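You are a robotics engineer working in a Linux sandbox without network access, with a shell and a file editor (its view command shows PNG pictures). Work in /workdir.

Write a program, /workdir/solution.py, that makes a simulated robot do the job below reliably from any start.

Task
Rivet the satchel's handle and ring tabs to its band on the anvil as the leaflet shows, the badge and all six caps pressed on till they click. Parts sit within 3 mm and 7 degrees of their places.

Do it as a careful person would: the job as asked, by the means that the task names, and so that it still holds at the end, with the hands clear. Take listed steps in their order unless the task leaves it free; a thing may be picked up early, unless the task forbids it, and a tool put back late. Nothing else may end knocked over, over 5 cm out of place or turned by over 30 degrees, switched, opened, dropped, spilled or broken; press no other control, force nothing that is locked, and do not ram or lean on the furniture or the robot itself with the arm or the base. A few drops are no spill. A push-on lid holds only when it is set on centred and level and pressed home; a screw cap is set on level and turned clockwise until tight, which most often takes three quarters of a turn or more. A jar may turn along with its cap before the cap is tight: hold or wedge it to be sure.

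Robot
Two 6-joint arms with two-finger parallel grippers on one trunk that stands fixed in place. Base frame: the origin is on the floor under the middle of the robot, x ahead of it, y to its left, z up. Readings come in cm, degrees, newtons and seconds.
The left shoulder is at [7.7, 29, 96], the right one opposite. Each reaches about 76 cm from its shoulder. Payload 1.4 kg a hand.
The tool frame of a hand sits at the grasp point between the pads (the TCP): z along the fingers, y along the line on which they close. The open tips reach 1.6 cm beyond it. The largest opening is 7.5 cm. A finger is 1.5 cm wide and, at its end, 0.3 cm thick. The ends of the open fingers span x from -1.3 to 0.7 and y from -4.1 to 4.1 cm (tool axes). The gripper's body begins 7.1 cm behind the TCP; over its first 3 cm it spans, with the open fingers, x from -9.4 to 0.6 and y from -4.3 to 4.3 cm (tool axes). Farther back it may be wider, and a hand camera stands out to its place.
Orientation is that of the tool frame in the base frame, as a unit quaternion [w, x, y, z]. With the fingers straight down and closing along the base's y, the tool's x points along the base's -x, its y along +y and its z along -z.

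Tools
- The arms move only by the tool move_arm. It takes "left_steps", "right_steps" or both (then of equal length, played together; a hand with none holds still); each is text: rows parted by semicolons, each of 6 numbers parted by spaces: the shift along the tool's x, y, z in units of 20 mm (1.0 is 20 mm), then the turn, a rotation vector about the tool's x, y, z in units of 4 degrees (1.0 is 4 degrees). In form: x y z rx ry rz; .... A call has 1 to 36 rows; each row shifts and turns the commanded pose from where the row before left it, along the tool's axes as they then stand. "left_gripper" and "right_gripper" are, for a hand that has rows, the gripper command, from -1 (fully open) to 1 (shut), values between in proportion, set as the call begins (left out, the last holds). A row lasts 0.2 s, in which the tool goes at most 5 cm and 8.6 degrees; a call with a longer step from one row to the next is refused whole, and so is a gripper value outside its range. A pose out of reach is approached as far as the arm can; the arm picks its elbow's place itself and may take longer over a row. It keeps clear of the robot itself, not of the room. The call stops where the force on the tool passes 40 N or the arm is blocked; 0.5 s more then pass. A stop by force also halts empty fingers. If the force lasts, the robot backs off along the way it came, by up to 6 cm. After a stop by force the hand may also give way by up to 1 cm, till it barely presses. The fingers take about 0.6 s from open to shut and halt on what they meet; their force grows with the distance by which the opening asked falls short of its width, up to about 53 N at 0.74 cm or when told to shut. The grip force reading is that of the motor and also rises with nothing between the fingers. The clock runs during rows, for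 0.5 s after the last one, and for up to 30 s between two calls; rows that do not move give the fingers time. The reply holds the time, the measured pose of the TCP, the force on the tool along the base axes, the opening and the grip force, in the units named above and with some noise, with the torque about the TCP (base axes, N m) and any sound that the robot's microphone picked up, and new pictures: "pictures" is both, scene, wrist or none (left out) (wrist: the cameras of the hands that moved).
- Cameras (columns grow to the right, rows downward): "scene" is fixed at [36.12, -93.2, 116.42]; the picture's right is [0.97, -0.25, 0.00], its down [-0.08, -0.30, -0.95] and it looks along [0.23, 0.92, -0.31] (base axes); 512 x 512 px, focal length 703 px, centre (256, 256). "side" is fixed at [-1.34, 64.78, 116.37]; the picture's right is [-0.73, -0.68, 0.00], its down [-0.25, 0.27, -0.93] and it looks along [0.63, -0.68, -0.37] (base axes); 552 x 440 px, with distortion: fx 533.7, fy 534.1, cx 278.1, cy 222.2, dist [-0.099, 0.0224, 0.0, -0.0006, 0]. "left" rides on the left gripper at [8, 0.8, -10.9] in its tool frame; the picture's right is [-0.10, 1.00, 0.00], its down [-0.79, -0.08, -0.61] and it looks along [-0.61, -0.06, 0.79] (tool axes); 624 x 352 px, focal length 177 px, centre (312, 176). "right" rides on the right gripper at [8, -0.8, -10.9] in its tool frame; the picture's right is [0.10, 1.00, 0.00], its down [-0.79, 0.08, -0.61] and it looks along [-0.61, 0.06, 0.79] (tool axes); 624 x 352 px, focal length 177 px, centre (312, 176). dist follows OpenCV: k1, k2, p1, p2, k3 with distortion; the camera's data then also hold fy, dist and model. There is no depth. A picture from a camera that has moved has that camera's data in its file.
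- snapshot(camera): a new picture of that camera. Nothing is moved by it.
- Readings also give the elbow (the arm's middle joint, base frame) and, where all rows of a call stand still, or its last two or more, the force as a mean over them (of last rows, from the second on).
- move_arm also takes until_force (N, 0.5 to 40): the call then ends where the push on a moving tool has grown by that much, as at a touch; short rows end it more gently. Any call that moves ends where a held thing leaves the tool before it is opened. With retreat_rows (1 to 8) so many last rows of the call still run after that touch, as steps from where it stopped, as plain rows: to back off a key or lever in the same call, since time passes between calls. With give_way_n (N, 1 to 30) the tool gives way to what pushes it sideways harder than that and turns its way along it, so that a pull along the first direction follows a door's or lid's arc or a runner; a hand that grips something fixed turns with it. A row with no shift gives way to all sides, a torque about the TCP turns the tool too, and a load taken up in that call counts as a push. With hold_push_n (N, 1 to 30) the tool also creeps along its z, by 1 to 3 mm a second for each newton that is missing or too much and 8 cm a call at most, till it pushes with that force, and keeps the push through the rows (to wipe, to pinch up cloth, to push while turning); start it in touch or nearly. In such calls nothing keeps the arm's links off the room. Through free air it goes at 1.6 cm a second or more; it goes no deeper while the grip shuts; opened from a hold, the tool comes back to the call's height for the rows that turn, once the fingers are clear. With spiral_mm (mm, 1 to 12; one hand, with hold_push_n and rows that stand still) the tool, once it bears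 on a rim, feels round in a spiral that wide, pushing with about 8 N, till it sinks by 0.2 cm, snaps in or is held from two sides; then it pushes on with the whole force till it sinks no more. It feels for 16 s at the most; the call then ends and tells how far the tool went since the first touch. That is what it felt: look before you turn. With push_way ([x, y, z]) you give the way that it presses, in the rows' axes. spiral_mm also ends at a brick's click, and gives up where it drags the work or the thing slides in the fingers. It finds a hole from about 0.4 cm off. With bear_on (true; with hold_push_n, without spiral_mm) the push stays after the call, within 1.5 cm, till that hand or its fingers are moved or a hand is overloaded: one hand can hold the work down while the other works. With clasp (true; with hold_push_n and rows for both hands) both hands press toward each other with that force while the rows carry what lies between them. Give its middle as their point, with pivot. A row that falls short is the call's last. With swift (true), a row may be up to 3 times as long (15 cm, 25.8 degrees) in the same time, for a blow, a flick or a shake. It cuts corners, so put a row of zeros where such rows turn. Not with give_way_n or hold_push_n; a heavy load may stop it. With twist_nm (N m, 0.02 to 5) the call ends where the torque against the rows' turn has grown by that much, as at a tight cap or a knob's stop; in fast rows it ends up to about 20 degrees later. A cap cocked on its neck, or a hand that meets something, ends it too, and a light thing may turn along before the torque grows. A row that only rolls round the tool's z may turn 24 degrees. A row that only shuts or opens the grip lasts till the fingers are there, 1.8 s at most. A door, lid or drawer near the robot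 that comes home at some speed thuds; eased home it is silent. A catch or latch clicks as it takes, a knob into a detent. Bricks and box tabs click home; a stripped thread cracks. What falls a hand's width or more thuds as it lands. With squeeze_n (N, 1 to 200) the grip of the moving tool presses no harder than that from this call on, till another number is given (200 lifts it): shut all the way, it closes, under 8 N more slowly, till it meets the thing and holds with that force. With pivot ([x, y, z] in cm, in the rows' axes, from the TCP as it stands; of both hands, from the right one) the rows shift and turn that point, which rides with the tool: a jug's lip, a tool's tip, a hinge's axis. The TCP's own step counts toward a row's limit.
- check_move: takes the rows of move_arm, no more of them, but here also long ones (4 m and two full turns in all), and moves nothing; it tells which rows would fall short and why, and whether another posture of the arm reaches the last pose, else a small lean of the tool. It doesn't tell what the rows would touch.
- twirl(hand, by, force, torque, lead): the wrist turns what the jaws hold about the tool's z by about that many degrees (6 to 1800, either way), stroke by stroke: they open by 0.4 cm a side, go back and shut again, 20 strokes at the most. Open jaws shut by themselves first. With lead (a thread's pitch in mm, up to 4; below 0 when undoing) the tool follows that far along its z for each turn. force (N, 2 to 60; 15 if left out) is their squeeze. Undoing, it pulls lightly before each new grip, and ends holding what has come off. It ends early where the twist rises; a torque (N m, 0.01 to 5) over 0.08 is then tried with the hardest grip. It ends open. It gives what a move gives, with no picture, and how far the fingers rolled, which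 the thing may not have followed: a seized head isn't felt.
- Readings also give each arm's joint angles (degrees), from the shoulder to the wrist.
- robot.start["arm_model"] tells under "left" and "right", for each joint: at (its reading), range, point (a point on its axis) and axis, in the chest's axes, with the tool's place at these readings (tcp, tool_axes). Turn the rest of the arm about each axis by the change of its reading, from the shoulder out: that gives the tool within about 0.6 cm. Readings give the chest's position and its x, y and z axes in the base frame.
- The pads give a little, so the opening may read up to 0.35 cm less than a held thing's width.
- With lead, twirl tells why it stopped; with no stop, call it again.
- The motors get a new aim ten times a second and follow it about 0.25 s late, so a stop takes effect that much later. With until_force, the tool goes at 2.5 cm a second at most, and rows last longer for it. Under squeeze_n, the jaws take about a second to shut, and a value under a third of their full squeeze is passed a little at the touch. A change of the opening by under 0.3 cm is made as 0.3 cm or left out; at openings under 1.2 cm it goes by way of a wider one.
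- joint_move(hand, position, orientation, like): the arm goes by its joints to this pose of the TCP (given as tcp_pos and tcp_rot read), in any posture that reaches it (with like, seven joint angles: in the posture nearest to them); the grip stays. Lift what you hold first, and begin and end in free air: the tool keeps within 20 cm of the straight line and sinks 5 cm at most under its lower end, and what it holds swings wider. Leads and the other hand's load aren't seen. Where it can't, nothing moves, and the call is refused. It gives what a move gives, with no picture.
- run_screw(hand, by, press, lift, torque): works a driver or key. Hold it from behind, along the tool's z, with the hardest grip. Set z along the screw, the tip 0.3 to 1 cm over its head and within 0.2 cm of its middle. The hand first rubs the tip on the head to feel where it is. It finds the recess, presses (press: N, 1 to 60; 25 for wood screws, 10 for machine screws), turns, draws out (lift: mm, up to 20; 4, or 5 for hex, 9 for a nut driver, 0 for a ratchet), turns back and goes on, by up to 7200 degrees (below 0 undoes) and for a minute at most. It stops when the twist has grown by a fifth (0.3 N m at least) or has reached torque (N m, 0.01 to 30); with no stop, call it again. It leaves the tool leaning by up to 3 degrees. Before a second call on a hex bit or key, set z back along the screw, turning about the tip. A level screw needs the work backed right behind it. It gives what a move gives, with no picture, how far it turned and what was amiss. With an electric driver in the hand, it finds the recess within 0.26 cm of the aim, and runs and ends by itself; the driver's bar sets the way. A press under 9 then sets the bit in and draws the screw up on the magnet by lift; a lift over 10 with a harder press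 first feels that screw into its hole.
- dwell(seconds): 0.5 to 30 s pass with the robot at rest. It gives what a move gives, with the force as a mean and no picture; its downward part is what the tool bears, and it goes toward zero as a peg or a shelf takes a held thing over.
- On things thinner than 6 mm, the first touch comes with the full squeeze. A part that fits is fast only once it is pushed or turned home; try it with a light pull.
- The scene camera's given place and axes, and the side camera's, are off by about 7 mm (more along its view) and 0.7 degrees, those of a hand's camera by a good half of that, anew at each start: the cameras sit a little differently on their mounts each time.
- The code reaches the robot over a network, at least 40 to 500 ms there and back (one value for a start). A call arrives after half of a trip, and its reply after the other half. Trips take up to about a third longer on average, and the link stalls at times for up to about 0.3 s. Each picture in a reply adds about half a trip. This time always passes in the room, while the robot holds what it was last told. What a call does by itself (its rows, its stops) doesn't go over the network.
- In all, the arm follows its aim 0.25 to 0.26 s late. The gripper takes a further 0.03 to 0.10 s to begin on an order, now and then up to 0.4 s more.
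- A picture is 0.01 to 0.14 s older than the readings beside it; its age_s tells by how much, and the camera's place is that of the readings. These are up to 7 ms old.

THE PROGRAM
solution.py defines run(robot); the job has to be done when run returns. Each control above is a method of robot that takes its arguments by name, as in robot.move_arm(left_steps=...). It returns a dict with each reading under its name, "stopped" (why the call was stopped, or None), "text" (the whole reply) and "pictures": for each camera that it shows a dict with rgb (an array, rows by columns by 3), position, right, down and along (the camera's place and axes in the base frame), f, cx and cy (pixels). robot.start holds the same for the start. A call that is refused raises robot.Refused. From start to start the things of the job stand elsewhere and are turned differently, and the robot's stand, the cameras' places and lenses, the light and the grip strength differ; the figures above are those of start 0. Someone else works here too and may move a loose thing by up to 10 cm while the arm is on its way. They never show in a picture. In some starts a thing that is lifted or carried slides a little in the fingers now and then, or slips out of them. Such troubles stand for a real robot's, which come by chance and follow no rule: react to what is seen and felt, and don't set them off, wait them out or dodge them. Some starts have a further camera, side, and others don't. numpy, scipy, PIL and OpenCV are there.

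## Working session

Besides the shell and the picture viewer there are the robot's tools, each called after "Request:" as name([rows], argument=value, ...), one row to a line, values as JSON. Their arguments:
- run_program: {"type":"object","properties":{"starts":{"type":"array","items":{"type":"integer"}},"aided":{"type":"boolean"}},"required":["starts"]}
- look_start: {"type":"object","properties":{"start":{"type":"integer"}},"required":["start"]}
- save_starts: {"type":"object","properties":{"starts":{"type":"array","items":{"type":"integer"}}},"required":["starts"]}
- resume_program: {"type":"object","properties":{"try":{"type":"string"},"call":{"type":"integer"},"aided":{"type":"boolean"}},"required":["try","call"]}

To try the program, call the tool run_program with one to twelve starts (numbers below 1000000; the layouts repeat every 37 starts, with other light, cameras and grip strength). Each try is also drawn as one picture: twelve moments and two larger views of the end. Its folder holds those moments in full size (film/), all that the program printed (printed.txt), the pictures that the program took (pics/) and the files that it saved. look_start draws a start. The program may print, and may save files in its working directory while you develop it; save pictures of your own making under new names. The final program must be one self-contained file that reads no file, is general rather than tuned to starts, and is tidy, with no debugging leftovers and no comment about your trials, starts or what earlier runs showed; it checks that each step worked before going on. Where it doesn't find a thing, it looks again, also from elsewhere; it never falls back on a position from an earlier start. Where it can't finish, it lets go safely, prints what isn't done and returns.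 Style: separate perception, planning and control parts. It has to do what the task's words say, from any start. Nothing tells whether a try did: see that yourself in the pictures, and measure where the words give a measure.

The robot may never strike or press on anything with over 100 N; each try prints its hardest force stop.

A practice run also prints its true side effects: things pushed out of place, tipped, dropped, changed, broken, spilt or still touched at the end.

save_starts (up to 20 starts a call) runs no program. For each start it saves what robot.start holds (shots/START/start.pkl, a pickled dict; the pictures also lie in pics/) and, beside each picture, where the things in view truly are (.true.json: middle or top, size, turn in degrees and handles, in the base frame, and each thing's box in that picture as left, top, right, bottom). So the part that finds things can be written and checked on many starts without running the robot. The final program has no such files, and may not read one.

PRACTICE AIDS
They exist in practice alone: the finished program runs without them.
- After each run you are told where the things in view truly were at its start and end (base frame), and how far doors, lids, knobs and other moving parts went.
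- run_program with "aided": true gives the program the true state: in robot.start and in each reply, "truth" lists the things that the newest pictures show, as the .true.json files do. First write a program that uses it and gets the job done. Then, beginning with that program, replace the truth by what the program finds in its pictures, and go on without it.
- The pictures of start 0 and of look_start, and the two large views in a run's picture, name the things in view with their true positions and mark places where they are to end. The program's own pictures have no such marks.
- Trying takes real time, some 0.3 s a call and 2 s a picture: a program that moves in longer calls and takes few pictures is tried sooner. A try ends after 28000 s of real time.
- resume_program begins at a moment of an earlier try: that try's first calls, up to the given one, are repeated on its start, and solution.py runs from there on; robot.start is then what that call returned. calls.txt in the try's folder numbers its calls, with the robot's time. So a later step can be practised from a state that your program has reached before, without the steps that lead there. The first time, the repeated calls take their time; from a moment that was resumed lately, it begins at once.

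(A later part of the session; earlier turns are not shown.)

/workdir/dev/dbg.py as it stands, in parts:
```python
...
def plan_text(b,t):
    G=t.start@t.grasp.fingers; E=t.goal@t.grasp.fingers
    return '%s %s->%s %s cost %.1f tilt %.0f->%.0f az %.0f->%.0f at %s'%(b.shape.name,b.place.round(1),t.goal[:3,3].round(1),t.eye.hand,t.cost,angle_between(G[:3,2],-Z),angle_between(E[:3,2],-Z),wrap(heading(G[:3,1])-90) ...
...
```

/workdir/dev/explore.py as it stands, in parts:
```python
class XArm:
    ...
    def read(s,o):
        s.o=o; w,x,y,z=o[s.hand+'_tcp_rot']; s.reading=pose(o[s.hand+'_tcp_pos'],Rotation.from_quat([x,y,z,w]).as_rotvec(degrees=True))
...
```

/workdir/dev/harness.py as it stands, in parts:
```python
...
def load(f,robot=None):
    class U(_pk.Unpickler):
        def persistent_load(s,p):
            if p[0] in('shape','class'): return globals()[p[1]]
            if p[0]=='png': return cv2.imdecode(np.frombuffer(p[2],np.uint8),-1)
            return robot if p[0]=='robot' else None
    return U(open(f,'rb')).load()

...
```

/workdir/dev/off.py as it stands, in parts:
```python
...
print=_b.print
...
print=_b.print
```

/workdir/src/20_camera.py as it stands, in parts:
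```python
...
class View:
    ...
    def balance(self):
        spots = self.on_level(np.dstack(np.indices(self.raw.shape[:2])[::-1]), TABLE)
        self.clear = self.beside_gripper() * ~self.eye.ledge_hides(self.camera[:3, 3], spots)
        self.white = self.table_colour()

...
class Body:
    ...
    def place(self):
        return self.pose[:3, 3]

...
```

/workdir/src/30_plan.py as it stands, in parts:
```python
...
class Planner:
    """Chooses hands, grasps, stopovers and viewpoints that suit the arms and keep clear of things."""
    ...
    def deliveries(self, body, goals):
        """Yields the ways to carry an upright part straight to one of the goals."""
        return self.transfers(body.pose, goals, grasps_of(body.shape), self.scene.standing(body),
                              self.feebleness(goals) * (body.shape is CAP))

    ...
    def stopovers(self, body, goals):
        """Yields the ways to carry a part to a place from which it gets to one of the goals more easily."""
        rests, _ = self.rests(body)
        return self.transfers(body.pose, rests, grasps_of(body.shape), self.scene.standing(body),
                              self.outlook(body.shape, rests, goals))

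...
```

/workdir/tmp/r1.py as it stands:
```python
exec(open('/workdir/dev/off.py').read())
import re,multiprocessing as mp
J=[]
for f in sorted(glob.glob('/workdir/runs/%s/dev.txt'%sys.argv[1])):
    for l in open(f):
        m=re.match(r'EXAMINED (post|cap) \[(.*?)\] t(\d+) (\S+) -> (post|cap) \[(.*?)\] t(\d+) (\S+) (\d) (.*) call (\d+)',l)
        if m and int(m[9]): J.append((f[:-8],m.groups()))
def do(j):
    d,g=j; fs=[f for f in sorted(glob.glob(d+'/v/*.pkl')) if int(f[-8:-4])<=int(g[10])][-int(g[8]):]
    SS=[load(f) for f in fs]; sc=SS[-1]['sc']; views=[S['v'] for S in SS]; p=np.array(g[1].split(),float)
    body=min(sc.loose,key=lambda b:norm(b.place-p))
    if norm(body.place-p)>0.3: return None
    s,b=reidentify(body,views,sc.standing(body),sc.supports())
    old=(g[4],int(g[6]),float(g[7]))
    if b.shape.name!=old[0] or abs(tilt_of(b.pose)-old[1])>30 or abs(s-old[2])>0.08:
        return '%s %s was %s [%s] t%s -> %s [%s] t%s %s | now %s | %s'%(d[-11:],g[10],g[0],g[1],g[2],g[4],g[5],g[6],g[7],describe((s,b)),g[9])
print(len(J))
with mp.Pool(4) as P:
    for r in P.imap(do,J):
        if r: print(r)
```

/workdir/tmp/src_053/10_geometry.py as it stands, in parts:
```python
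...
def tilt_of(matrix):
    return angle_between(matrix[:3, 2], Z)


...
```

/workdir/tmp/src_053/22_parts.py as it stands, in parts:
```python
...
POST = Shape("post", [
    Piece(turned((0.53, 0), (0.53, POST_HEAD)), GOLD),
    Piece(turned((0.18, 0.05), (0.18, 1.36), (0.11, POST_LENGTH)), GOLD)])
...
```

```bash
cd /workdir && cat src/20_camera.py; cat dev/off.py; cat tmp/plan3.py; cat tmp/plan4.py
```

```text
# =============================================================================================
# Perception
# =============================================================================================

TABLE, TABLE_FRONT = 74.0, -21.8  # the height of its top, and the x of its edge from the anvil's middle
FINGER_END = 1.6


class Eye:
    """The camera of one hand, and what is known of how its true pose differs from the read one.

    The differences are joint offsets, the joints' sag under the arm's weight, the camera's seat
    on its mount, and a shift of the whole arm.
    """

    SPREAD = np.r_[0.4, 0.8, 0.7, 2, 1.5, 2.5, 0.04, 0.07, 0.3, 0.5, [0.08] * 3, [0.2] * 3, 1, 0.4, 0.4]
    SAG = np.array([0.06, 0.08, 0.3, 0.7])  # degrees per N m

    def __init__(self, hand, start):
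        self.hand = hand
        self.kinematics = Kinematics(hand, start["chest position"])
        self.grip = inverse(read_camera(start["pictures"][hand])) @ read_tool(start, hand)  # in the camera's axes
        self.errors = np.zeros(len(self.SPREAD))
        self.lash = np.zeros(6)  # how far the joints trail their motors at present
        self.bench, self.white = pose((45, 0, TABLE)), None  # where to take the table's colour, and the last one

    def bend(self, joints):
        """How far the true joint angles are from the read ones."""
        sag = (self.SAG + self.errors[6:10]) * self.kinematics.loads(joints)[1:5]
        return self.errors[:6] + np.r_[0, sag, 0]

    def seat(self):
        return inverse(self.grip) @ pose(self.errors[10:13], self.errors[13:16])

    def camera(self, joints, slack=0):
        """The true camera pose, and how it is nudged by each joint and by each of the errors."""
        tool, axes, points = self.kinematics.chain(joints + self.bend(joints) + slack)
        camera = tool @ self.seat()
        by_joint = np.c_[np.radians(np.cross(axes, camera[:3, 3] - points)), axes].T
        by_sag = by_joint[:, 1:5] * self.kinematics.loads(joints)[1:5]
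        by_errors = np.c_[by_joint, by_sag, np.kron(np.eye(2), camera[:3, :3]), np.eye(6, 3)]
        return shifted(camera, self.errors[16:]), by_joint, by_errors

    def fingers(self, joints):
        """The true pose of the fingers at these joint readings."""
        tool = self.kinematics.tool(joints + self.bend(joints))
        return shifted(tool @ self.seat() @ self.grip, self.errors[16:])

    def ledge_hides(self, cameras, spots):
        """Whether the ledge of the robot's trunk is between these places of the camera and these spots."""
        x, z = self.kinematics.LEDGE
        sights, edge = spots - cameras, self.kinematics.base + self.errors[16:] + (x + 0.5, 0, z) - cameras
        return (edge[..., 0] > 0) & (sights[..., 0] * edge[..., 2] > sights[..., 2] * edge[..., 0])

    def joints_for(self, fingers):
        """The joint readings at which the fingers truly have this pose."""
        tool = shifted(fingers, -self.errors[16:]) @ inverse(self.seat() @ self.grip)
        true = self.kinematics.joints(tool)
        return true - self.bend(true - self.errors[:6])


def read_tool(reply, hand):
    turn = Rotation.from_quat(np.roll(reply[hand + "_tcp_rot"], -1))
    return pose(reply[hand + "_tcp_pos"], turn.as_rotvec(degrees=True))


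def read_camera(picture):
    axes = np.column_stack([picture["right"], picture["down"], picture["along"]])
    return pose(picture["position"], turn_of(axes))


def hull(points):
    return cv2.convexHull(np.asarray(points, np.float32), returnPoints=False)[:, 0]


def fill(mask, outline, value=1):
    corners = np.round(np.clip(outline, -2000, 2000) * 16).astype(np.int32)
    cv2.fillConvexPoly(mask, corners[hull(outline)], value, shift=4)


def finger_solids(opening):
    """The two fingers in the tool frame, each as a stack of convex pieces."""
    # height above the tip, x of the slanted edge, y of the inner and of the outer face
    sections = [(0, -0.52, 0.0, 0.27), (2.64, -2.77, 0.07, 0.75), (5, -5.03, 0.27, 1.74),
                (6.4, -9.4, 0.3, 2.1), (8.7, -9.4, 0.3, 2.5)]
    return [np.array([(x, side * (opening / 2 + y), FINGER_END - height)
                      for height, edge, *faces in pair for x in (edge, 0.7) for y in faces])
            for pair in zip(sections, sections[1:]) for side in (-1, 1)]


class View:
    """One picture of a hand camera, white-balanced on the table."""

    SLACK = np.array([0.07, 0.04, 0.06, 0.06, 0.07, 0.07])  # how far the joints may be from the model

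    def __init__(self, eye, reply):
        picture = reply["pictures"][eye.hand]
        self.eye = eye
        self.focal = picture["f"]
        self.centre = np.array([picture["cx"], picture["cy"]]) - 0.5
        self.opening = reply[eye.hand + "_grip_width"]
        self.joints = eye.kinematics.joints(read_tool(reply, eye.hand)) + eye.lash
        self.slack = np.zeros(6)
        self.update()
        self.raw = picture["rgb"]
        self.balance()

    def balance(self):
        spots = self.on_level(np.dstack(np.indices(self.raw.shape[:2])[::-1]), TABLE)
        self.clear = self.beside_gripper() * ~self.eye.ledge_hides(self.camera[:3, 3], spots)
        self.white = self.table_colour()

    def update(self):
        self.camera, self.by_slack, self.by_errors = self.eye.camera(self.joints, self.slack)

    @property
    def fingers(self):
        return self.camera @ self.eye.grip

    def pixels(self, seen):
        """The pixels of points given in the camera's axes."""
        return seen[..., :2] / np.maximum(seen[..., 2:], 0.5) * self.focal + self.centre

    def project(self, points):
        return self.pixels(apply(inverse(self.camera), points))

    def rays(self, pixels):
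        flat = (np.asarray(pixels) - self.centre) / self.focal
        return np.concatenate([flat, np.ones_like(flat[..., :1])], -1) @ self.camera[:3, :3].T

    def on_level(self, pixels, level):
        """The points at this height that the pixels show."""
        rays = self.rays(pixels)
        depth = (level - self.camera[2, 3]) / np.minimum(rays[..., 2:], -1e-3)
        return self.camera[:3, 3] + rays * depth

    def scale(self, points):
        """Pixels per cm at these points."""
        return self.focal / np.maximum((points - self.camera[:3, 3]) @ self.camera[:3, 2], 0.5)

    def beside_gripper(self, margin=2):
        mask = np.zeros(self.raw.shape[:2], np.uint8)
        body = np.array(list(itertools.product((-9.4, 0.7), (-4.6, 4.6), (-6.8, -10.0))))
        for solid in finger_solids(self.opening) + [body]:
            fill(mask, self.pixels(apply(self.eye.grip, solid)))
        return 1 - cv2.dilate(mask, np.ones((2 * margin + 1,) * 2, np.uint8))

    def table_colour(self):
        """The commonest greyish colour where the table should be."""
        rows, columns = np.nonzero(self.clear[::4, ::4])
        spots = apply(inverse(self.eye.bench), self.on_level(np.c_[columns, rows] * 4.0, TABLE))
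        colours = self.raw[rows * 4, columns * 4].astype(np.float32) + 1
        tint = np.log(colours[:, 2] / colours[:, 0])
        keep = np.all(abs(spots - 5 * Y) < (21, 35, np.inf), 1) & (abs(tint - 0.12) < 0.2) & (colours[:, 1] > 55)
        if keep.sum() < 50:
            return np.full(3, 130, np.float32) if self.eye.white is None else self.eye.white
        self.eye.white = np.median(colours[keep], 0)
        return self.eye.white

    def plain(self):
        """The picture without thin light lines, such as stitches."""
        return cv2.morphologyEx(self.raw, cv2.MORPH_OPEN, cv2.getStructuringElement(cv2.MORPH_ELLIPSE, (5, 5)))

    def values(self, name, pixels, stitched=False):
        return channel(sample(self.plain if stitched else self.raw, pixels) / self.white, name)

    def shows(self, points):
        return sample(self.clear, self.project(points), cv2.INTER_NEAREST) > 0


def channel(colours, name):
    """White-balanced colours as "rgb", "grey", "red", "gold" or "brass"; the table is 1 or 0.
    Gold tells the metal from leather best, and brass puts its outline most truly."""
    red, green, blue = np.moveaxis(colours, -1, 0)
    if name == "grey":
        return (red + green + blue) / 3
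    if name == "red":
        return (red - green) / (red + green + 0.15)
    if name == "gold":
        return 2 * ((green - blue) / (green + blue + 0.15) - 1.2 * channel(colours, "red"))
    if name == "brass":
        return (1.5 * green - 0.5 * red - blue) / (channel(colours, "grey") + 0.25)
    return colours


def sample(image, pixels, method=cv2.INTER_LINEAR):
    """The image's values at pixels of any array shape; zero outside it."""
    flat = np.asarray(pixels, np.float32).reshape(-1, 2)
    padded = np.resize(flat, (len(flat) // 512 + 1, 512, 2)) if len(flat) else np.zeros((1, 1, 2), np.float32)
    values = cv2.remap(image, padded, None, method).reshape(-1, *image.shape[2:])
    return values[:len(flat)].reshape(np.shape(pixels)[:-1] + image.shape[2:])


class Body:
    """A rigid thing: its shape, its pose, and how far that may be from a first guess."""

    def __init__(self, shape, guess, spread=(0,) * 6):
        self.shape = shape
        self.pose = guess.copy()
        self.holder = None  # the eye of the hand that holds it; the pose is then in the tool frame
        self.berth = None  # where it last stood as a loose part
        self.sunk = -np.inf  # the level in its own frame under which a recess hides it
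        self.certainty = np.inf  # how well a small part matched, until it has been looked at closely
        self.expect(spread)

    def expect(self, spread, about=None):
        """Takes the pose as the guess; the spread is along and round the axes of this frame, if one is given."""
        about = pose(self.place) if about is None else about
        lever = np.radians(np.cross(about[:3, 3] - self.place, np.eye(3)))
        moves = np.kron(np.eye(2), about[:3, :3].T) @ np.block([[np.eye(3), lever], [np.zeros((3, 3)), np.eye(3)]])
        self.guess, self.weights = self.pose.copy(), moves.T @ np.diag(np.maximum(spread, 1e-4) ** -2.0) @ moves

    @property
    def place(self):
        return self.pose[:3, 3]

    @property
    def middle(self):
        return apply(self.pose, self.shape.middle)

    @property
    def top(self):
        return apply(self.pose, self.shape.outermost)[:, 2].max()


class Sighting:
    """Where points of a body were found in a view, each measured along one picture direction;
    the noise of those that were not found is infinite."""

    def __init__(self, view, body, points, directions, pixels, noise):
        self.view, self.body, self.points, self.directions = view, body, points, directions
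        self.offsets = np.sum(directions * pixels, 1)
        self.noise = np.broadcast_to(noise, len(points))

    def linearise(self):
        """The misfit in pixels and its slopes by nudges of the camera and of the body."""
        view, body = self.view, self.body
        outer = view.fingers if body.holder is view.eye else np.eye(4)
        world = apply(outer @ body.pose, self.points)
        seen = apply(inverse(view.camera), world)
        misfit = np.sum(self.directions * view.pixels(seen), 1) - self.offsets
        depth = np.maximum(seen[:, 2:], 0.5)
        along = -np.sum(self.directions * seen[:, :2], 1, keepdims=True) / depth
        slope = (np.c_[self.directions, along] * view.focal / depth) @ view.camera[:3, :3].T
        by_camera = -np.c_[slope, np.radians(np.cross(world - view.camera[:3, 3], slope))]
        slope = slope @ outer[:3, :3]
        by_body = np.c_[slope, np.radians(np.cross(self.points @ body.pose[:3, :3].T, slope))]
        return misfit, by_camera * (body.holder is not view.eye), by_body

    def hits(self):
        """Which of the points were found where the body's pose puts them."""
        return np.isfinite(self.noise) & (abs(self.linearise()[0]) < 1)


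def adjust(sightings, bodies=(), views=(), eyes=(), tolerance=1.0, rounds=2):
    """Moves the given bodies, views and eyes to fit the sightings."""
    slots, size = {}, 0
    for item in (*bodies, *views, *eyes):
        width = len(Eye.SPREAD) if item in eyes else 6
        slots[item], size = np.arange(size, size + width), size + width
    prior = block_diag(*(body.weights for body in bodies), *[np.diag(View.SLACK ** -2.0)] * len(views),
                       *[np.diag(Eye.SPREAD ** -2.0)] * len(eyes))
    for _ in range(rounds):
        normal = prior.copy()
        gradient = prior @ np.concatenate([twist_between(b.guess, b.pose) for b in bodies]
                                          + [v.slack for v in views] + [e.errors for e in eyes])
        for sighting in sightings:
            view = sighting.view
            misfit, by_camera, by_body = sighting.linearise()
            blocks = [(slots[item], slope) for item, slope in (
                (sighting.body, by_body), (view, by_camera @ view.by_slack),
                (view.eye, by_camera @ view.by_errors)) if item in slots]
            if blocks:
                index, slope = np.concatenate([b[0] for b in blocks]), np.hstack([b[1] for b in blocks])
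                weight = sighting.noise ** -2.0 / (1 + (misfit / tolerance) ** 2)
                normal[np.ix_(index, index)] += slope.T @ (slope * weight[:, None])
                gradient[index] += slope.T @ (weight * misfit)
        step = -np.linalg.solve(normal, gradient)
        for body in bodies:
            body.pose = nudged(body.pose, step[slots[body]])
        for eye in eyes:
            eye.errors = eye.errors + step[slots[eye]]
        for view in views:
            view.slack = view.slack + step[slots[view]]
            view.update()


def gold_spots(view):
    """The middles of the gold patches that are about as big as a post or a cap."""
    gold = cv2.GaussianBlur(channel(view.raw / view.white, "gold"), (0, 0), 0.9)
    count, labels, boxes, _ = cv2.connectedComponentsWithStats((gold > 0.14).astype(np.uint8))
    spots = []
    for label in range(1, count):
        left, top, width, height, area = boxes[label]
        if area < 5 or max(width, height) > 60 or min(left, top) < 2:
            continue
        window = np.s_[top - 2:top + height + 2, left - 2:left + width + 2]
        if view.clear[window].shape != (height + 4, width + 4) or not view.clear[window].all():
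            continue
        patch = gold[window] * (labels[window] == label)
        weight = np.clip(patch / patch.max() * 2.5 - 0.5, 0, 1)
        rows, columns = np.indices(weight.shape)
        pixel = np.array([np.sum(weight * columns), np.sum(weight * rows)]) / weight.sum()
        pixel += [left - 2, top - 2]
        place = view.on_level(pixel, TABLE + 0.5)
        area = weight.sum() / view.scale(place) ** 2 / norm(view.rays(pixel))
        if patch.max() > 0.2 and 0.35 < area < 2.0 and 12 < place[0] < 82 and abs(place[1]) < 60:
            spots.append(pixel)
    return np.reshape(spots, (-1, 2))


def match_patterns(seen, known, reach):
    """Pairs points of two plane patterns that differ by a small shift, turn and scale."""
    seen, known = seen[:, 0] + 1j * seen[:, 1], known[:, 0] + 1j * known[:, 1]
    best, pairs = 0, []
    for a, b in zip(*np.nonzero(abs(seen[:, None] - known) < reach)):
        for scale, turn in itertools.product((0.92, 1, 1.08), np.radians(np.linspace(-1.2, 1.2, 7) * reach)):
            gaps = abs(((seen - seen[a]) * scale * np.exp(1j * turn) + known[b])[:, None] - known)
            score = np.exp(-(gaps.min(1) / 1.2) ** 2).sum()
            if score > best:
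                best = score
                pairs = [(i, j) for i, j in enumerate(gaps.argmin(1))
                         if gaps[i, j] < 1.5 and gaps[:, j].argmin() == i]
    return pairs if len(pairs) >= 3 else []


def calibrate_on_spots(views):
    """Finds the eyes' errors from how the small gold parts line up between views."""
    def sight(view, body, pixel):
        return Sighting(view, body, np.zeros((2, 3)), np.eye(2), np.array([pixel] * 2), 0.5)

    marks, sightings, done = [], [], []
    for view in views:
        view.update()
        pixels = gold_spots(view)
        known = sum(other.eye is view.eye for other in done)
        done.append(view)
        eyes = list({other.eye: 0 for other in done})
        pairs = []
        if marks and len(pixels):
            pairs = match_patterns(view.on_level(pixels, TABLE + 0.5), np.array([m.place for m in marks]),
                                   8.0 if known < 2 else 3.0)
        if pairs:
            adjust(sightings + [sight(view, marks[j], pixels[i]) for i, j in pairs], marks, done, eyes, 4.0, 4)
        for pixel in pixels:
            gaps = [norm(view.project(mark.place) - pixel) for mark in marks]
            if not gaps or min(gaps) > 3 + 0.4 * view.scale(view.on_level(pixel, TABLE)):
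                marks.append(Body(None, pose(view.on_level(pixel, TABLE + 0.45)), (5, 5, 0.3, 0, 0, 0)))
                gaps.append(0)
            sightings.append(sight(view, marks[np.argmin(gaps)], pixel))
        adjust(sightings, marks, done, eyes, 1.0, 2)
    adjust(sightings, marks, done, eyes, 0.7, 4)
    return marks, sightings
import sys; sys.path.insert(0,'/workdir/dev')
from util import *
for f in sorted(glob.glob('/workdir/src/*.py')): exec(compile(open(f).read(),f,'exec'))
def getviews(run):
    L=loadlog(run); st=L[0][2]; eyes={h:Eye(h,st) for h in('left','right')}
    V=[View(eyes[h],o) for n,k,o in L[1:] for h in o.get('pictures',{}) if h in eyes]
    return L,eyes,V
def truth(k):
    T={}
    for f in glob.glob('/workdir/shots/%d/pics/*.true.json'%(k%37)):
        for t in json.load(open(f))['things']: T[(t['name'],tuple(t['centre']))]=t
    return list(T.values())
def rect(v,T,ea,eb,res,ch=None):
    A,B=np.meshgrid(np.arange(ea[0],ea[1],res)+res/2,np.arange(eb[1],eb[0],-res)-res/2)
    uv=v.project(apply(T,np.dstack([A,B,0*A])))
    return sample(v.raw if ch is None else channel(v.raw/v.white,ch),uv,cv2.INTER_CUBIC),sample(v.clear,uv,cv2.INTER_NEAREST)
S9=[0,1,2,3,4,5,8,14,17,22,28,35]
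def draw(v,bodies,s=3,box=None,blockers=(),found=True,reach=2):
    im=zoom(v.raw,s).copy(); U=[]
    for b in bodies:
        for look,P,uv,n in outline_samples(v,b,blockers):
            U.append(uv)
            for p in uv: cv2.circle(im,tuple(((p+.5)*s-.5).round().astype(int)),0 if s<6 else 1,(255,0,0),-1)
    if box is not None:
        if np.isscalar(box):
            c=np.vstack(U).mean(0) if U else v.project(outer_frame(v,bodies[0])[:3,3]); c=np.clip(c,box,[624-box,352-box]); box=(c[0]-box,c[1]-box,c[0]+box,c[1]+box)
        x0,y0,x1,y1=[int(a)*s for a in box]; im=im[y0:y1,x0:x1]
    return im
def calib(V):
    eyes=list({v.eye:0 for v in V})
    marks,S=calibrate_on_spots(V); A=Body(ANVIL,Plan(V,.25,(22,-36),(72,42)).search(*PATTERNS[ANVIL])[0][1],(1,1,.0,0,0,2))
    for r in (4,3): adjust([trace(v,A,r) for v in V],[A],tolerance=r/2)
    for r in (3,2,1.5,1.5):
        T=[trace(v,A,r,noise=1) for v in V]; adjust(S+T,[A]+marks,V,eyes,tolerance=r/3)
    return A,marks,S,T
def facing(v,o,ext,res,ch=None):
    d=unit(o-v.camera[:3,3]); a=unit(np.cross(d,Z)); b=np.cross(a,d)
    return rect(v,frame(o,a,b,-d),(-ext,ext),(-ext,ext),res,ch)[0]
def nearest(V,p,k):
    return sorted([v for v in V if v.shows(p+np.array([[1,1,0],[-1,-1,0],[1,-1,1],[-1,1,1]])*.7).all()],key=lambda v:-v.scale(p))[:k]
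def loadC(k):
    C=pickle.load(open('/workdir/tmp/C.pkl','rb'))[k]; L,eyes,V=getviews('/workdir/runs/010_start%d'%k)
    for h in eyes: eyes[h].errors=C['errors'][h]; eyes[h].grip=C['grip'][h]
    for v,s in zip(V,C['slack']): v.slack=s; v.update()
    return eyes,V,Body(ANVIL,C['anvil'],(1,1,0,0,0,2))
def tr(k,name): return [t for t in truth(k) if name in t['name']]
def blend(V,F,ea,eb,res,power=6,top=None):
    A,B=np.meshgrid(np.arange(ea[0],ea[1],res)+res/2,np.arange(eb[1],eb[0],-res)-res/2); P=apply(F,np.dstack([A,B,0*A])); tot=wt=0
    for v in V:
        uv=v.project(P); d=v.camera[:3,3]-P; w=sample(cv2.erode(v.clear,np.ones((5,5))),uv,cv2.INTER_NEAREST)*(v.scale(P)/10*np.clip(unit(d)@F[:3,2],0,1))**power*(((P-v.camera[:3,3])@v.camera[:3,2])>2)
        tot=tot+w[...,None]*sample(v.raw,uv,cv2.INTER_CUBIC)/v.white; wt=wt+w
    return tot/np.maximum(wt,1e-12)[...,None]
def ticks(im,ea,eb,res):
    im=np.ascontiguousarray(im)
    for a in range(int(np.ceil(ea[0])),int(ea[1])+1):
        x=int((a-ea[0])/res); cv2.line(im,(x,0),(x,6 if a%5 else 14),(255,255,0))
    for b in range(int(np.ceil(eb[0])),int(eb[1])+1):
        y=int((eb[1]-b)/res); cv2.line(im,(0,y),(6 if b else 14,y),(255,255,0))
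    return im
SHAPES={s.name:s for s in (ANVIL,STRIP,BAND,RACK,HANDLE,TAB,BADGE,STAND,POST,CAP,BLOCK)}
def loadB(k):
    eyes,V,A=loadC(k); C=pickle.load(open('/workdir/tmp/C.pkl','rb'))[k]
    return eyes,V,[Body(SHAPES[n],p,s) for n,p,s in C['bodies']]
def infront(v,b,sc=5): return b.shape.radius>5 or (v.shows(b.place) and v.scale(b.place)>sc and (b.place-v.camera[:3,3])@v.camera[:3,2]>3)
exec(open('/workdir/dev/harness.py').read())
print=_b.print
exec(open('/workdir/dev/dbg.py').read())
print=_b.print
exec(open('/workdir/dev/off.py').read())
import sys,time
from multiprocessing import Pool
Body.sunk=-np.inf
def one(d):
    S=load(d+'/survey.pkl'); sc=S['sc']; eyes=list({v.eye:0 for v in S['V']}); P=Planner(sc,eyes); slots=[s for st in leaflet_steps() for s in st]; o=[]
    t0=time.time()
    for b in sc.loose:
        goals=[g for s in slots if s.shape is b.shape for g in s.goals(sc)]
        if tilt_of(b.pose)>35: t=next(P.rightings(b,5),None); k='R'
        else:
            t=next(P.deliveries(b,goals),None); k='D'
            if t is None or t.cost-t.crowding>9:
                c=t and round(t.cost); t=next(P.stopovers(b,goals),None); k='D%s S'%c
        if t is None or t.cost>9 or 'S' in k: o.append('%s(%.0f,%.0f) %s%s'%(b.shape.name,*b.place[:2],k,t and round(t.cost)))
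    B=Body(BADGE,sc.on_anvil(0,0.59)); W=[Body(s.shape,s.goals(sc)[0]) for s in slots[:8]]
    t=next(P.transfers(B.pose,[B.pose],pushes_on(BADGE),sc.fixtures+W)); o.append('push %.1f tilt %.0f'%(t.cost,angle_between((B.pose@t.grasp.fingers)[:3,2],-Z)))
    return d.split('_')[1]+': '+'; '.join(o)+' %.0fs'%(time.time()-t0)
with Pool(2) as p:
    for l in p.imap(one,[d for a in sys.argv[1:] for d in sorted(glob.glob('/workdir/runs/'+a)) if glob.glob(d+'/survey.pkl')]): print(l)
# plans for caps with the finished work in place, and for posts on the plate
exec(open('/workdir/dev/off.py').read())
import sys,time
from multiprocessing import Pool
def one(d):
    S=load(d+'/survey.pkl'); sc=S['sc']; eyes=list({v.eye:0 for v in S['V']}); P=Planner(sc,eyes); slots=[s for st in leaflet_steps() for s in st]; o=[]
    t0=time.time()
    fin=[Body(s.shape,s.goals(sc)[0]) for s in slots if s.shape in (BAND,*TALL)]
    for b in list(sc.loose):
        if b.shape in (POST,) and P.needs_moving(b,fin):
            goals=[g for s in slots if s.shape is b.shape for g in s.goals(sc)]
            t=next(P.rightings(b,5) if tilt_of(b.pose)>35 else P.stopovers(b,goals),None)
            o.append('MOVE '+(plan_text(b,t) if t else 'NONE %s'%b.place))
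    caps=[b for b in sc.loose if b.shape is CAP and tilt_of(b.pose)<35]
    sc.loose=caps; sc.placed=[Body(s.shape,s.goals(sc)[0]) for s in slots if s.shape is not CAP]
    for s in slots:
        if s.shape is CAP and caps:
            goals=s.goals(sc)
            costs=P.prospects([b.pose for b in caps],goals,grasps_of(CAP)); up=[caps[k] for k in np.argsort(costs)[:3]]
            t=next(heapq.merge(*(P.deliveries(b,goals) for b in up),key=lambda t:t.cost),None)
            if t is None: o.append('%s none'%s.along); continue
            b=next(b for b in up if b.pose is t.start); st=''
            E=t.goal@t.grasp.fingers
            if t.cost-t.crowding>9:
                so=next(P.stopovers(up[0],goals),None); st=' stop %s'%(so and round(so.cost,1))
            o.append('%.1f: %.1f(%.1f) t%.0f cam %.1f%s'%(s.along,t.cost,t.crowding,angle_between(E[:3,2],-Z),clearance(CAMERA,E,sc.standing(b)),st))
            caps.remove(b); sc.placed.append(Body(CAP,t.goal))
    return d.split('_')[1]+': '+'; '.join(o)+' %.0fs'%(time.time()-t0)
with Pool(2) as p:
    for l in p.imap(one,[d for a in sys.argv[1:] for d in sorted(glob.glob('/workdir/runs/'+a)) if glob.glob(d+'/survey.pkl')]): print(l,flush=True)
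```

```bash
cd /workdir && sed 's/views=\[S\[.v.\] for S in SS\]; p=/views=[S["v"] for S in SS]; [v.balance() for v in views]; p=/; s/Pool(4)/Pool(2)/' tmp/r1.py > tmp/r2.py && grep -n balance tmp/r2.py && time python3 tmp/r2.py '053_start10[78]' 2>&1 | tail -40
```

```text
10:    SS=[load(f) for f in fs]; sc=SS[-1]['sc']; views=[S["v"] for S in SS]; [v.balance() for v in views]; p=np.array(g[1].split(),float)
38
53_start107 360 was post [21.2  7.6 74. ] t0 -> post [21.1  7.8 74.1] t0 0.62 | now post [21.1  7.8 74.1] t0 0.88 | None
53_start107 373 was post [47.8  9.  74. ] t0 -> post [47.7  9.3 74. ] t0 0.00 | now cap [47.7  9.  74. ] t0 0.00 | None
53_start107 386 was post [47.7 15.1 74. ] t0 -> post [47.6 15.4 74. ] t0 0.00 | now cap [47.6 15.4 74. ] t0 0.00 | None
53_start107 438 was post [21.1  7.3 74. ] t0 -> post [21.3  7.5 74. ] t0 0.25 | now post [21.3  7.5 74. ] t0 0.64 | None
53_start107 535 was post [26.4  5.9 74. ] t0 -> post [27.6  6.9 74.5] t106 0.39 | now cap [26.8  6.9 74.6] t89 0.47 | None
53_start107 549 was post [21.3  7.5 74. ] t0 -> post [21.3  7.5 74. ] t0 0.32 | now post [21.3  7.4 74. ] t0 0.66 | None
53_start107 657 was post [21.2  7.5 74.1] t0 -> post [21.3  7.4 74. ] t0 0.33 | now post [21.3  7.4 74. ] t0 0.66 | None
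53_start107 750 was post [25.3  5.5 74.5] t105 -> cap [25.4  6.  74. ] t0 0.00 | now post [25.4  5.8 74. ] t0 0.00 | None
53_start107 764 was post [21.3  7.4 74. ] t0 -> post [21.3  7.5 74. ] t0 0.28 | now post [21.4  7.5 74. ] t0 0.66 | None
53_start107 857 was post [26.4  5.9 74. ] t0 -> cap [26.9  6.9 74.6] t89 0.40 | now cap [26.9  7.1 74.6] t90 0.60 | None
53_start107 871 was post [21.3  7.4 74. ] t0 -> post [21.3  7.4 74. ] t0 0.31 | now post [21.3  7.4 74. ] t0 0.66 | None
53_start107 971 was post [21.3  7.4 74. ] t0 -> post [21.3  7.4 74. ] t0 0.32 | now post [21.3  7.4 74. ] t0 0.66 | None
53_start107 1070 was post [36.1 14.1 74.5] t106 -> post [35.6 15.1 74. ] t0 0.00 | now cap [35.7 14.9 74. ] t0 0.00 | None
53_start107 1077 was post [26.4  5.9 74. ] t0 -> cap [26.9  7.1 74.6] t89 0.28 | now cap [26.9  7.1 74.6] t89 0.49 | None
53_start107 1091 was post [21.3  7.5 74. ] t0 -> post [21.3  7.5 74. ] t0 0.29 | now post [21.3  7.5 74. ] t0 0.64 | None
real	0m9.273s
user	0m16.537s
sys	0m0.945s
```

```bash
cd /workdir && cat > tmp/c1.py <<'E'
exec(open('/workdir/dev/off.py').read())
J=load('/workdir/runs/053_start108/end.pkl')['job']
sc=J.scene; eyes=J.planner.eyes; P=Planner(sc,eyes)
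for b in sc.loose: print(b.shape.name,b.place.round(1),round(tilt_of(b.pose)))
print([ (str(s),s.done) for s in J.slots[:7]])
slots=J.slots
for b in sc.loose:
    if b.shape is POST:
        goals=[g for s in slots if s.shape is b.shape for g in s.goals(sc)]
        for nm,it in (('D',P.deliveries(b,goals)),('S',P.stopovers(b,goals))):
            for t in itertools.islice(it,6): print(nm,plan_text(b,t))
v=load(sorted(glob.glob('/workdir/runs/053_start108/v/*.pkl'))[20])['v']; v.balance(); print(v.clear.dtype,v.clear.shape,v.clear.mean())
import time; t=time.time(); v.balance(); print(time.time()-t)
E
python3 tmp/c1.py
```

```text
band [33.6 18.5 76. ] 0
strip [35.3 25.  76. ] 0
handle [ 51.4 -17.6  74. ] 0
badge [ 24.8 -13.9  75.4] 0
ring tab [44.5 -9.6 74. ] 0
ring tab [49.3 -3.1 74. ] 0
cap [ 36.6 -29.3  75.1] 0
cap [21.4 -7.9 74. ] 0
cap [29.4  0.8 74. ] 0
cap [30.5 -9.1 74. ] 0
cap [30.6 -4.1 74. ] 0
post [ 17.  -25.8  74. ] 0
cap [26.8 -5.9 74. ] 0
[("the post at 12.1 cm from the anvil's middle", True), ("the post at 9.6 cm from the anvil's middle", True), ("the post at 7.5 cm from the anvil's middle", True), ("the post at -12.1 cm from the anvil's middle", False), ("the post at -9.6 cm from the anvil's middle", False), ("the post at -7.5 cm from the anvil's middle", False), ("the strip at 0.0 cm from the anvil's middle", False)]
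D post [ 17.  -25.8  74. ]->[ 36.8 -13.5  76.4] right cost 5.1 tilt 20->20 az 15->105 at [0.  0.  0.9]
D post [ 17.  -25.8  74. ]->[ 36.8 -13.5  76.4] right cost 5.1 tilt 20->20 az 15->120 at [0.  0.  0.9]
D post [ 17.  -25.8  74. ]->[ 36.8 -13.5  76.4] right cost 5.1 tilt 20->20 az 15->135 at [0.  0.  0.9]
D post [ 17.  -25.8  74. ]->[ 36.8 -13.5  76.4] right cost 5.1 tilt 20->20 az 15->-45 at [0.  0.  0.9]
D post [ 17.  -25.8  74. ]->[ 36.8 -13.5  76.4] right cost 5.1 tilt 20->20 az 15->-30 at [0.  0.  0.9]
D post [ 17.  -25.8  74. ]->[ 36.8 -13.5  76.4] right cost 5.1 tilt 20->20 az 15->90 at [0.  0.  0.9]
S post [ 17.  -25.8  74. ]->[24.8  6.  74. ] right cost 5.1 tilt 20->20 az 15->-45 at [0.  0.  0.9]
S post [ 17.  -25.8  74. ]->[ 30.8 -18.   74. ] right cost 5.1 tilt 20->20 az 15->60 at [0.  0.  0.9]
S post [ 17.  -25.8  74. ]->[ 30.8 -18.   74. ] right cost 5.1 tilt 20->20 az 15->75 at [0.  0.  0.9]
S post [ 17.  -25.8  74. ]->[ 30.8 -18.   74. ] right cost 5.1 tilt 20->20 az 15->90 at [0.  0.  0.9]
S post [ 17.  -25.8  74. ]->[ 30.8 -18.   74. ] right cost 5.1 tilt 20->20 az 15->105 at [0.  0.  0.9]
S post [ 17.  -25.8  74. ]->[ 30.8 -18.   74. ] right cost 5.1 tilt 20->20 az 15->-45 at [0.  0.  0.9]
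uint8 (352, 624) 0.8355732808857809
0.015524148941040039
```

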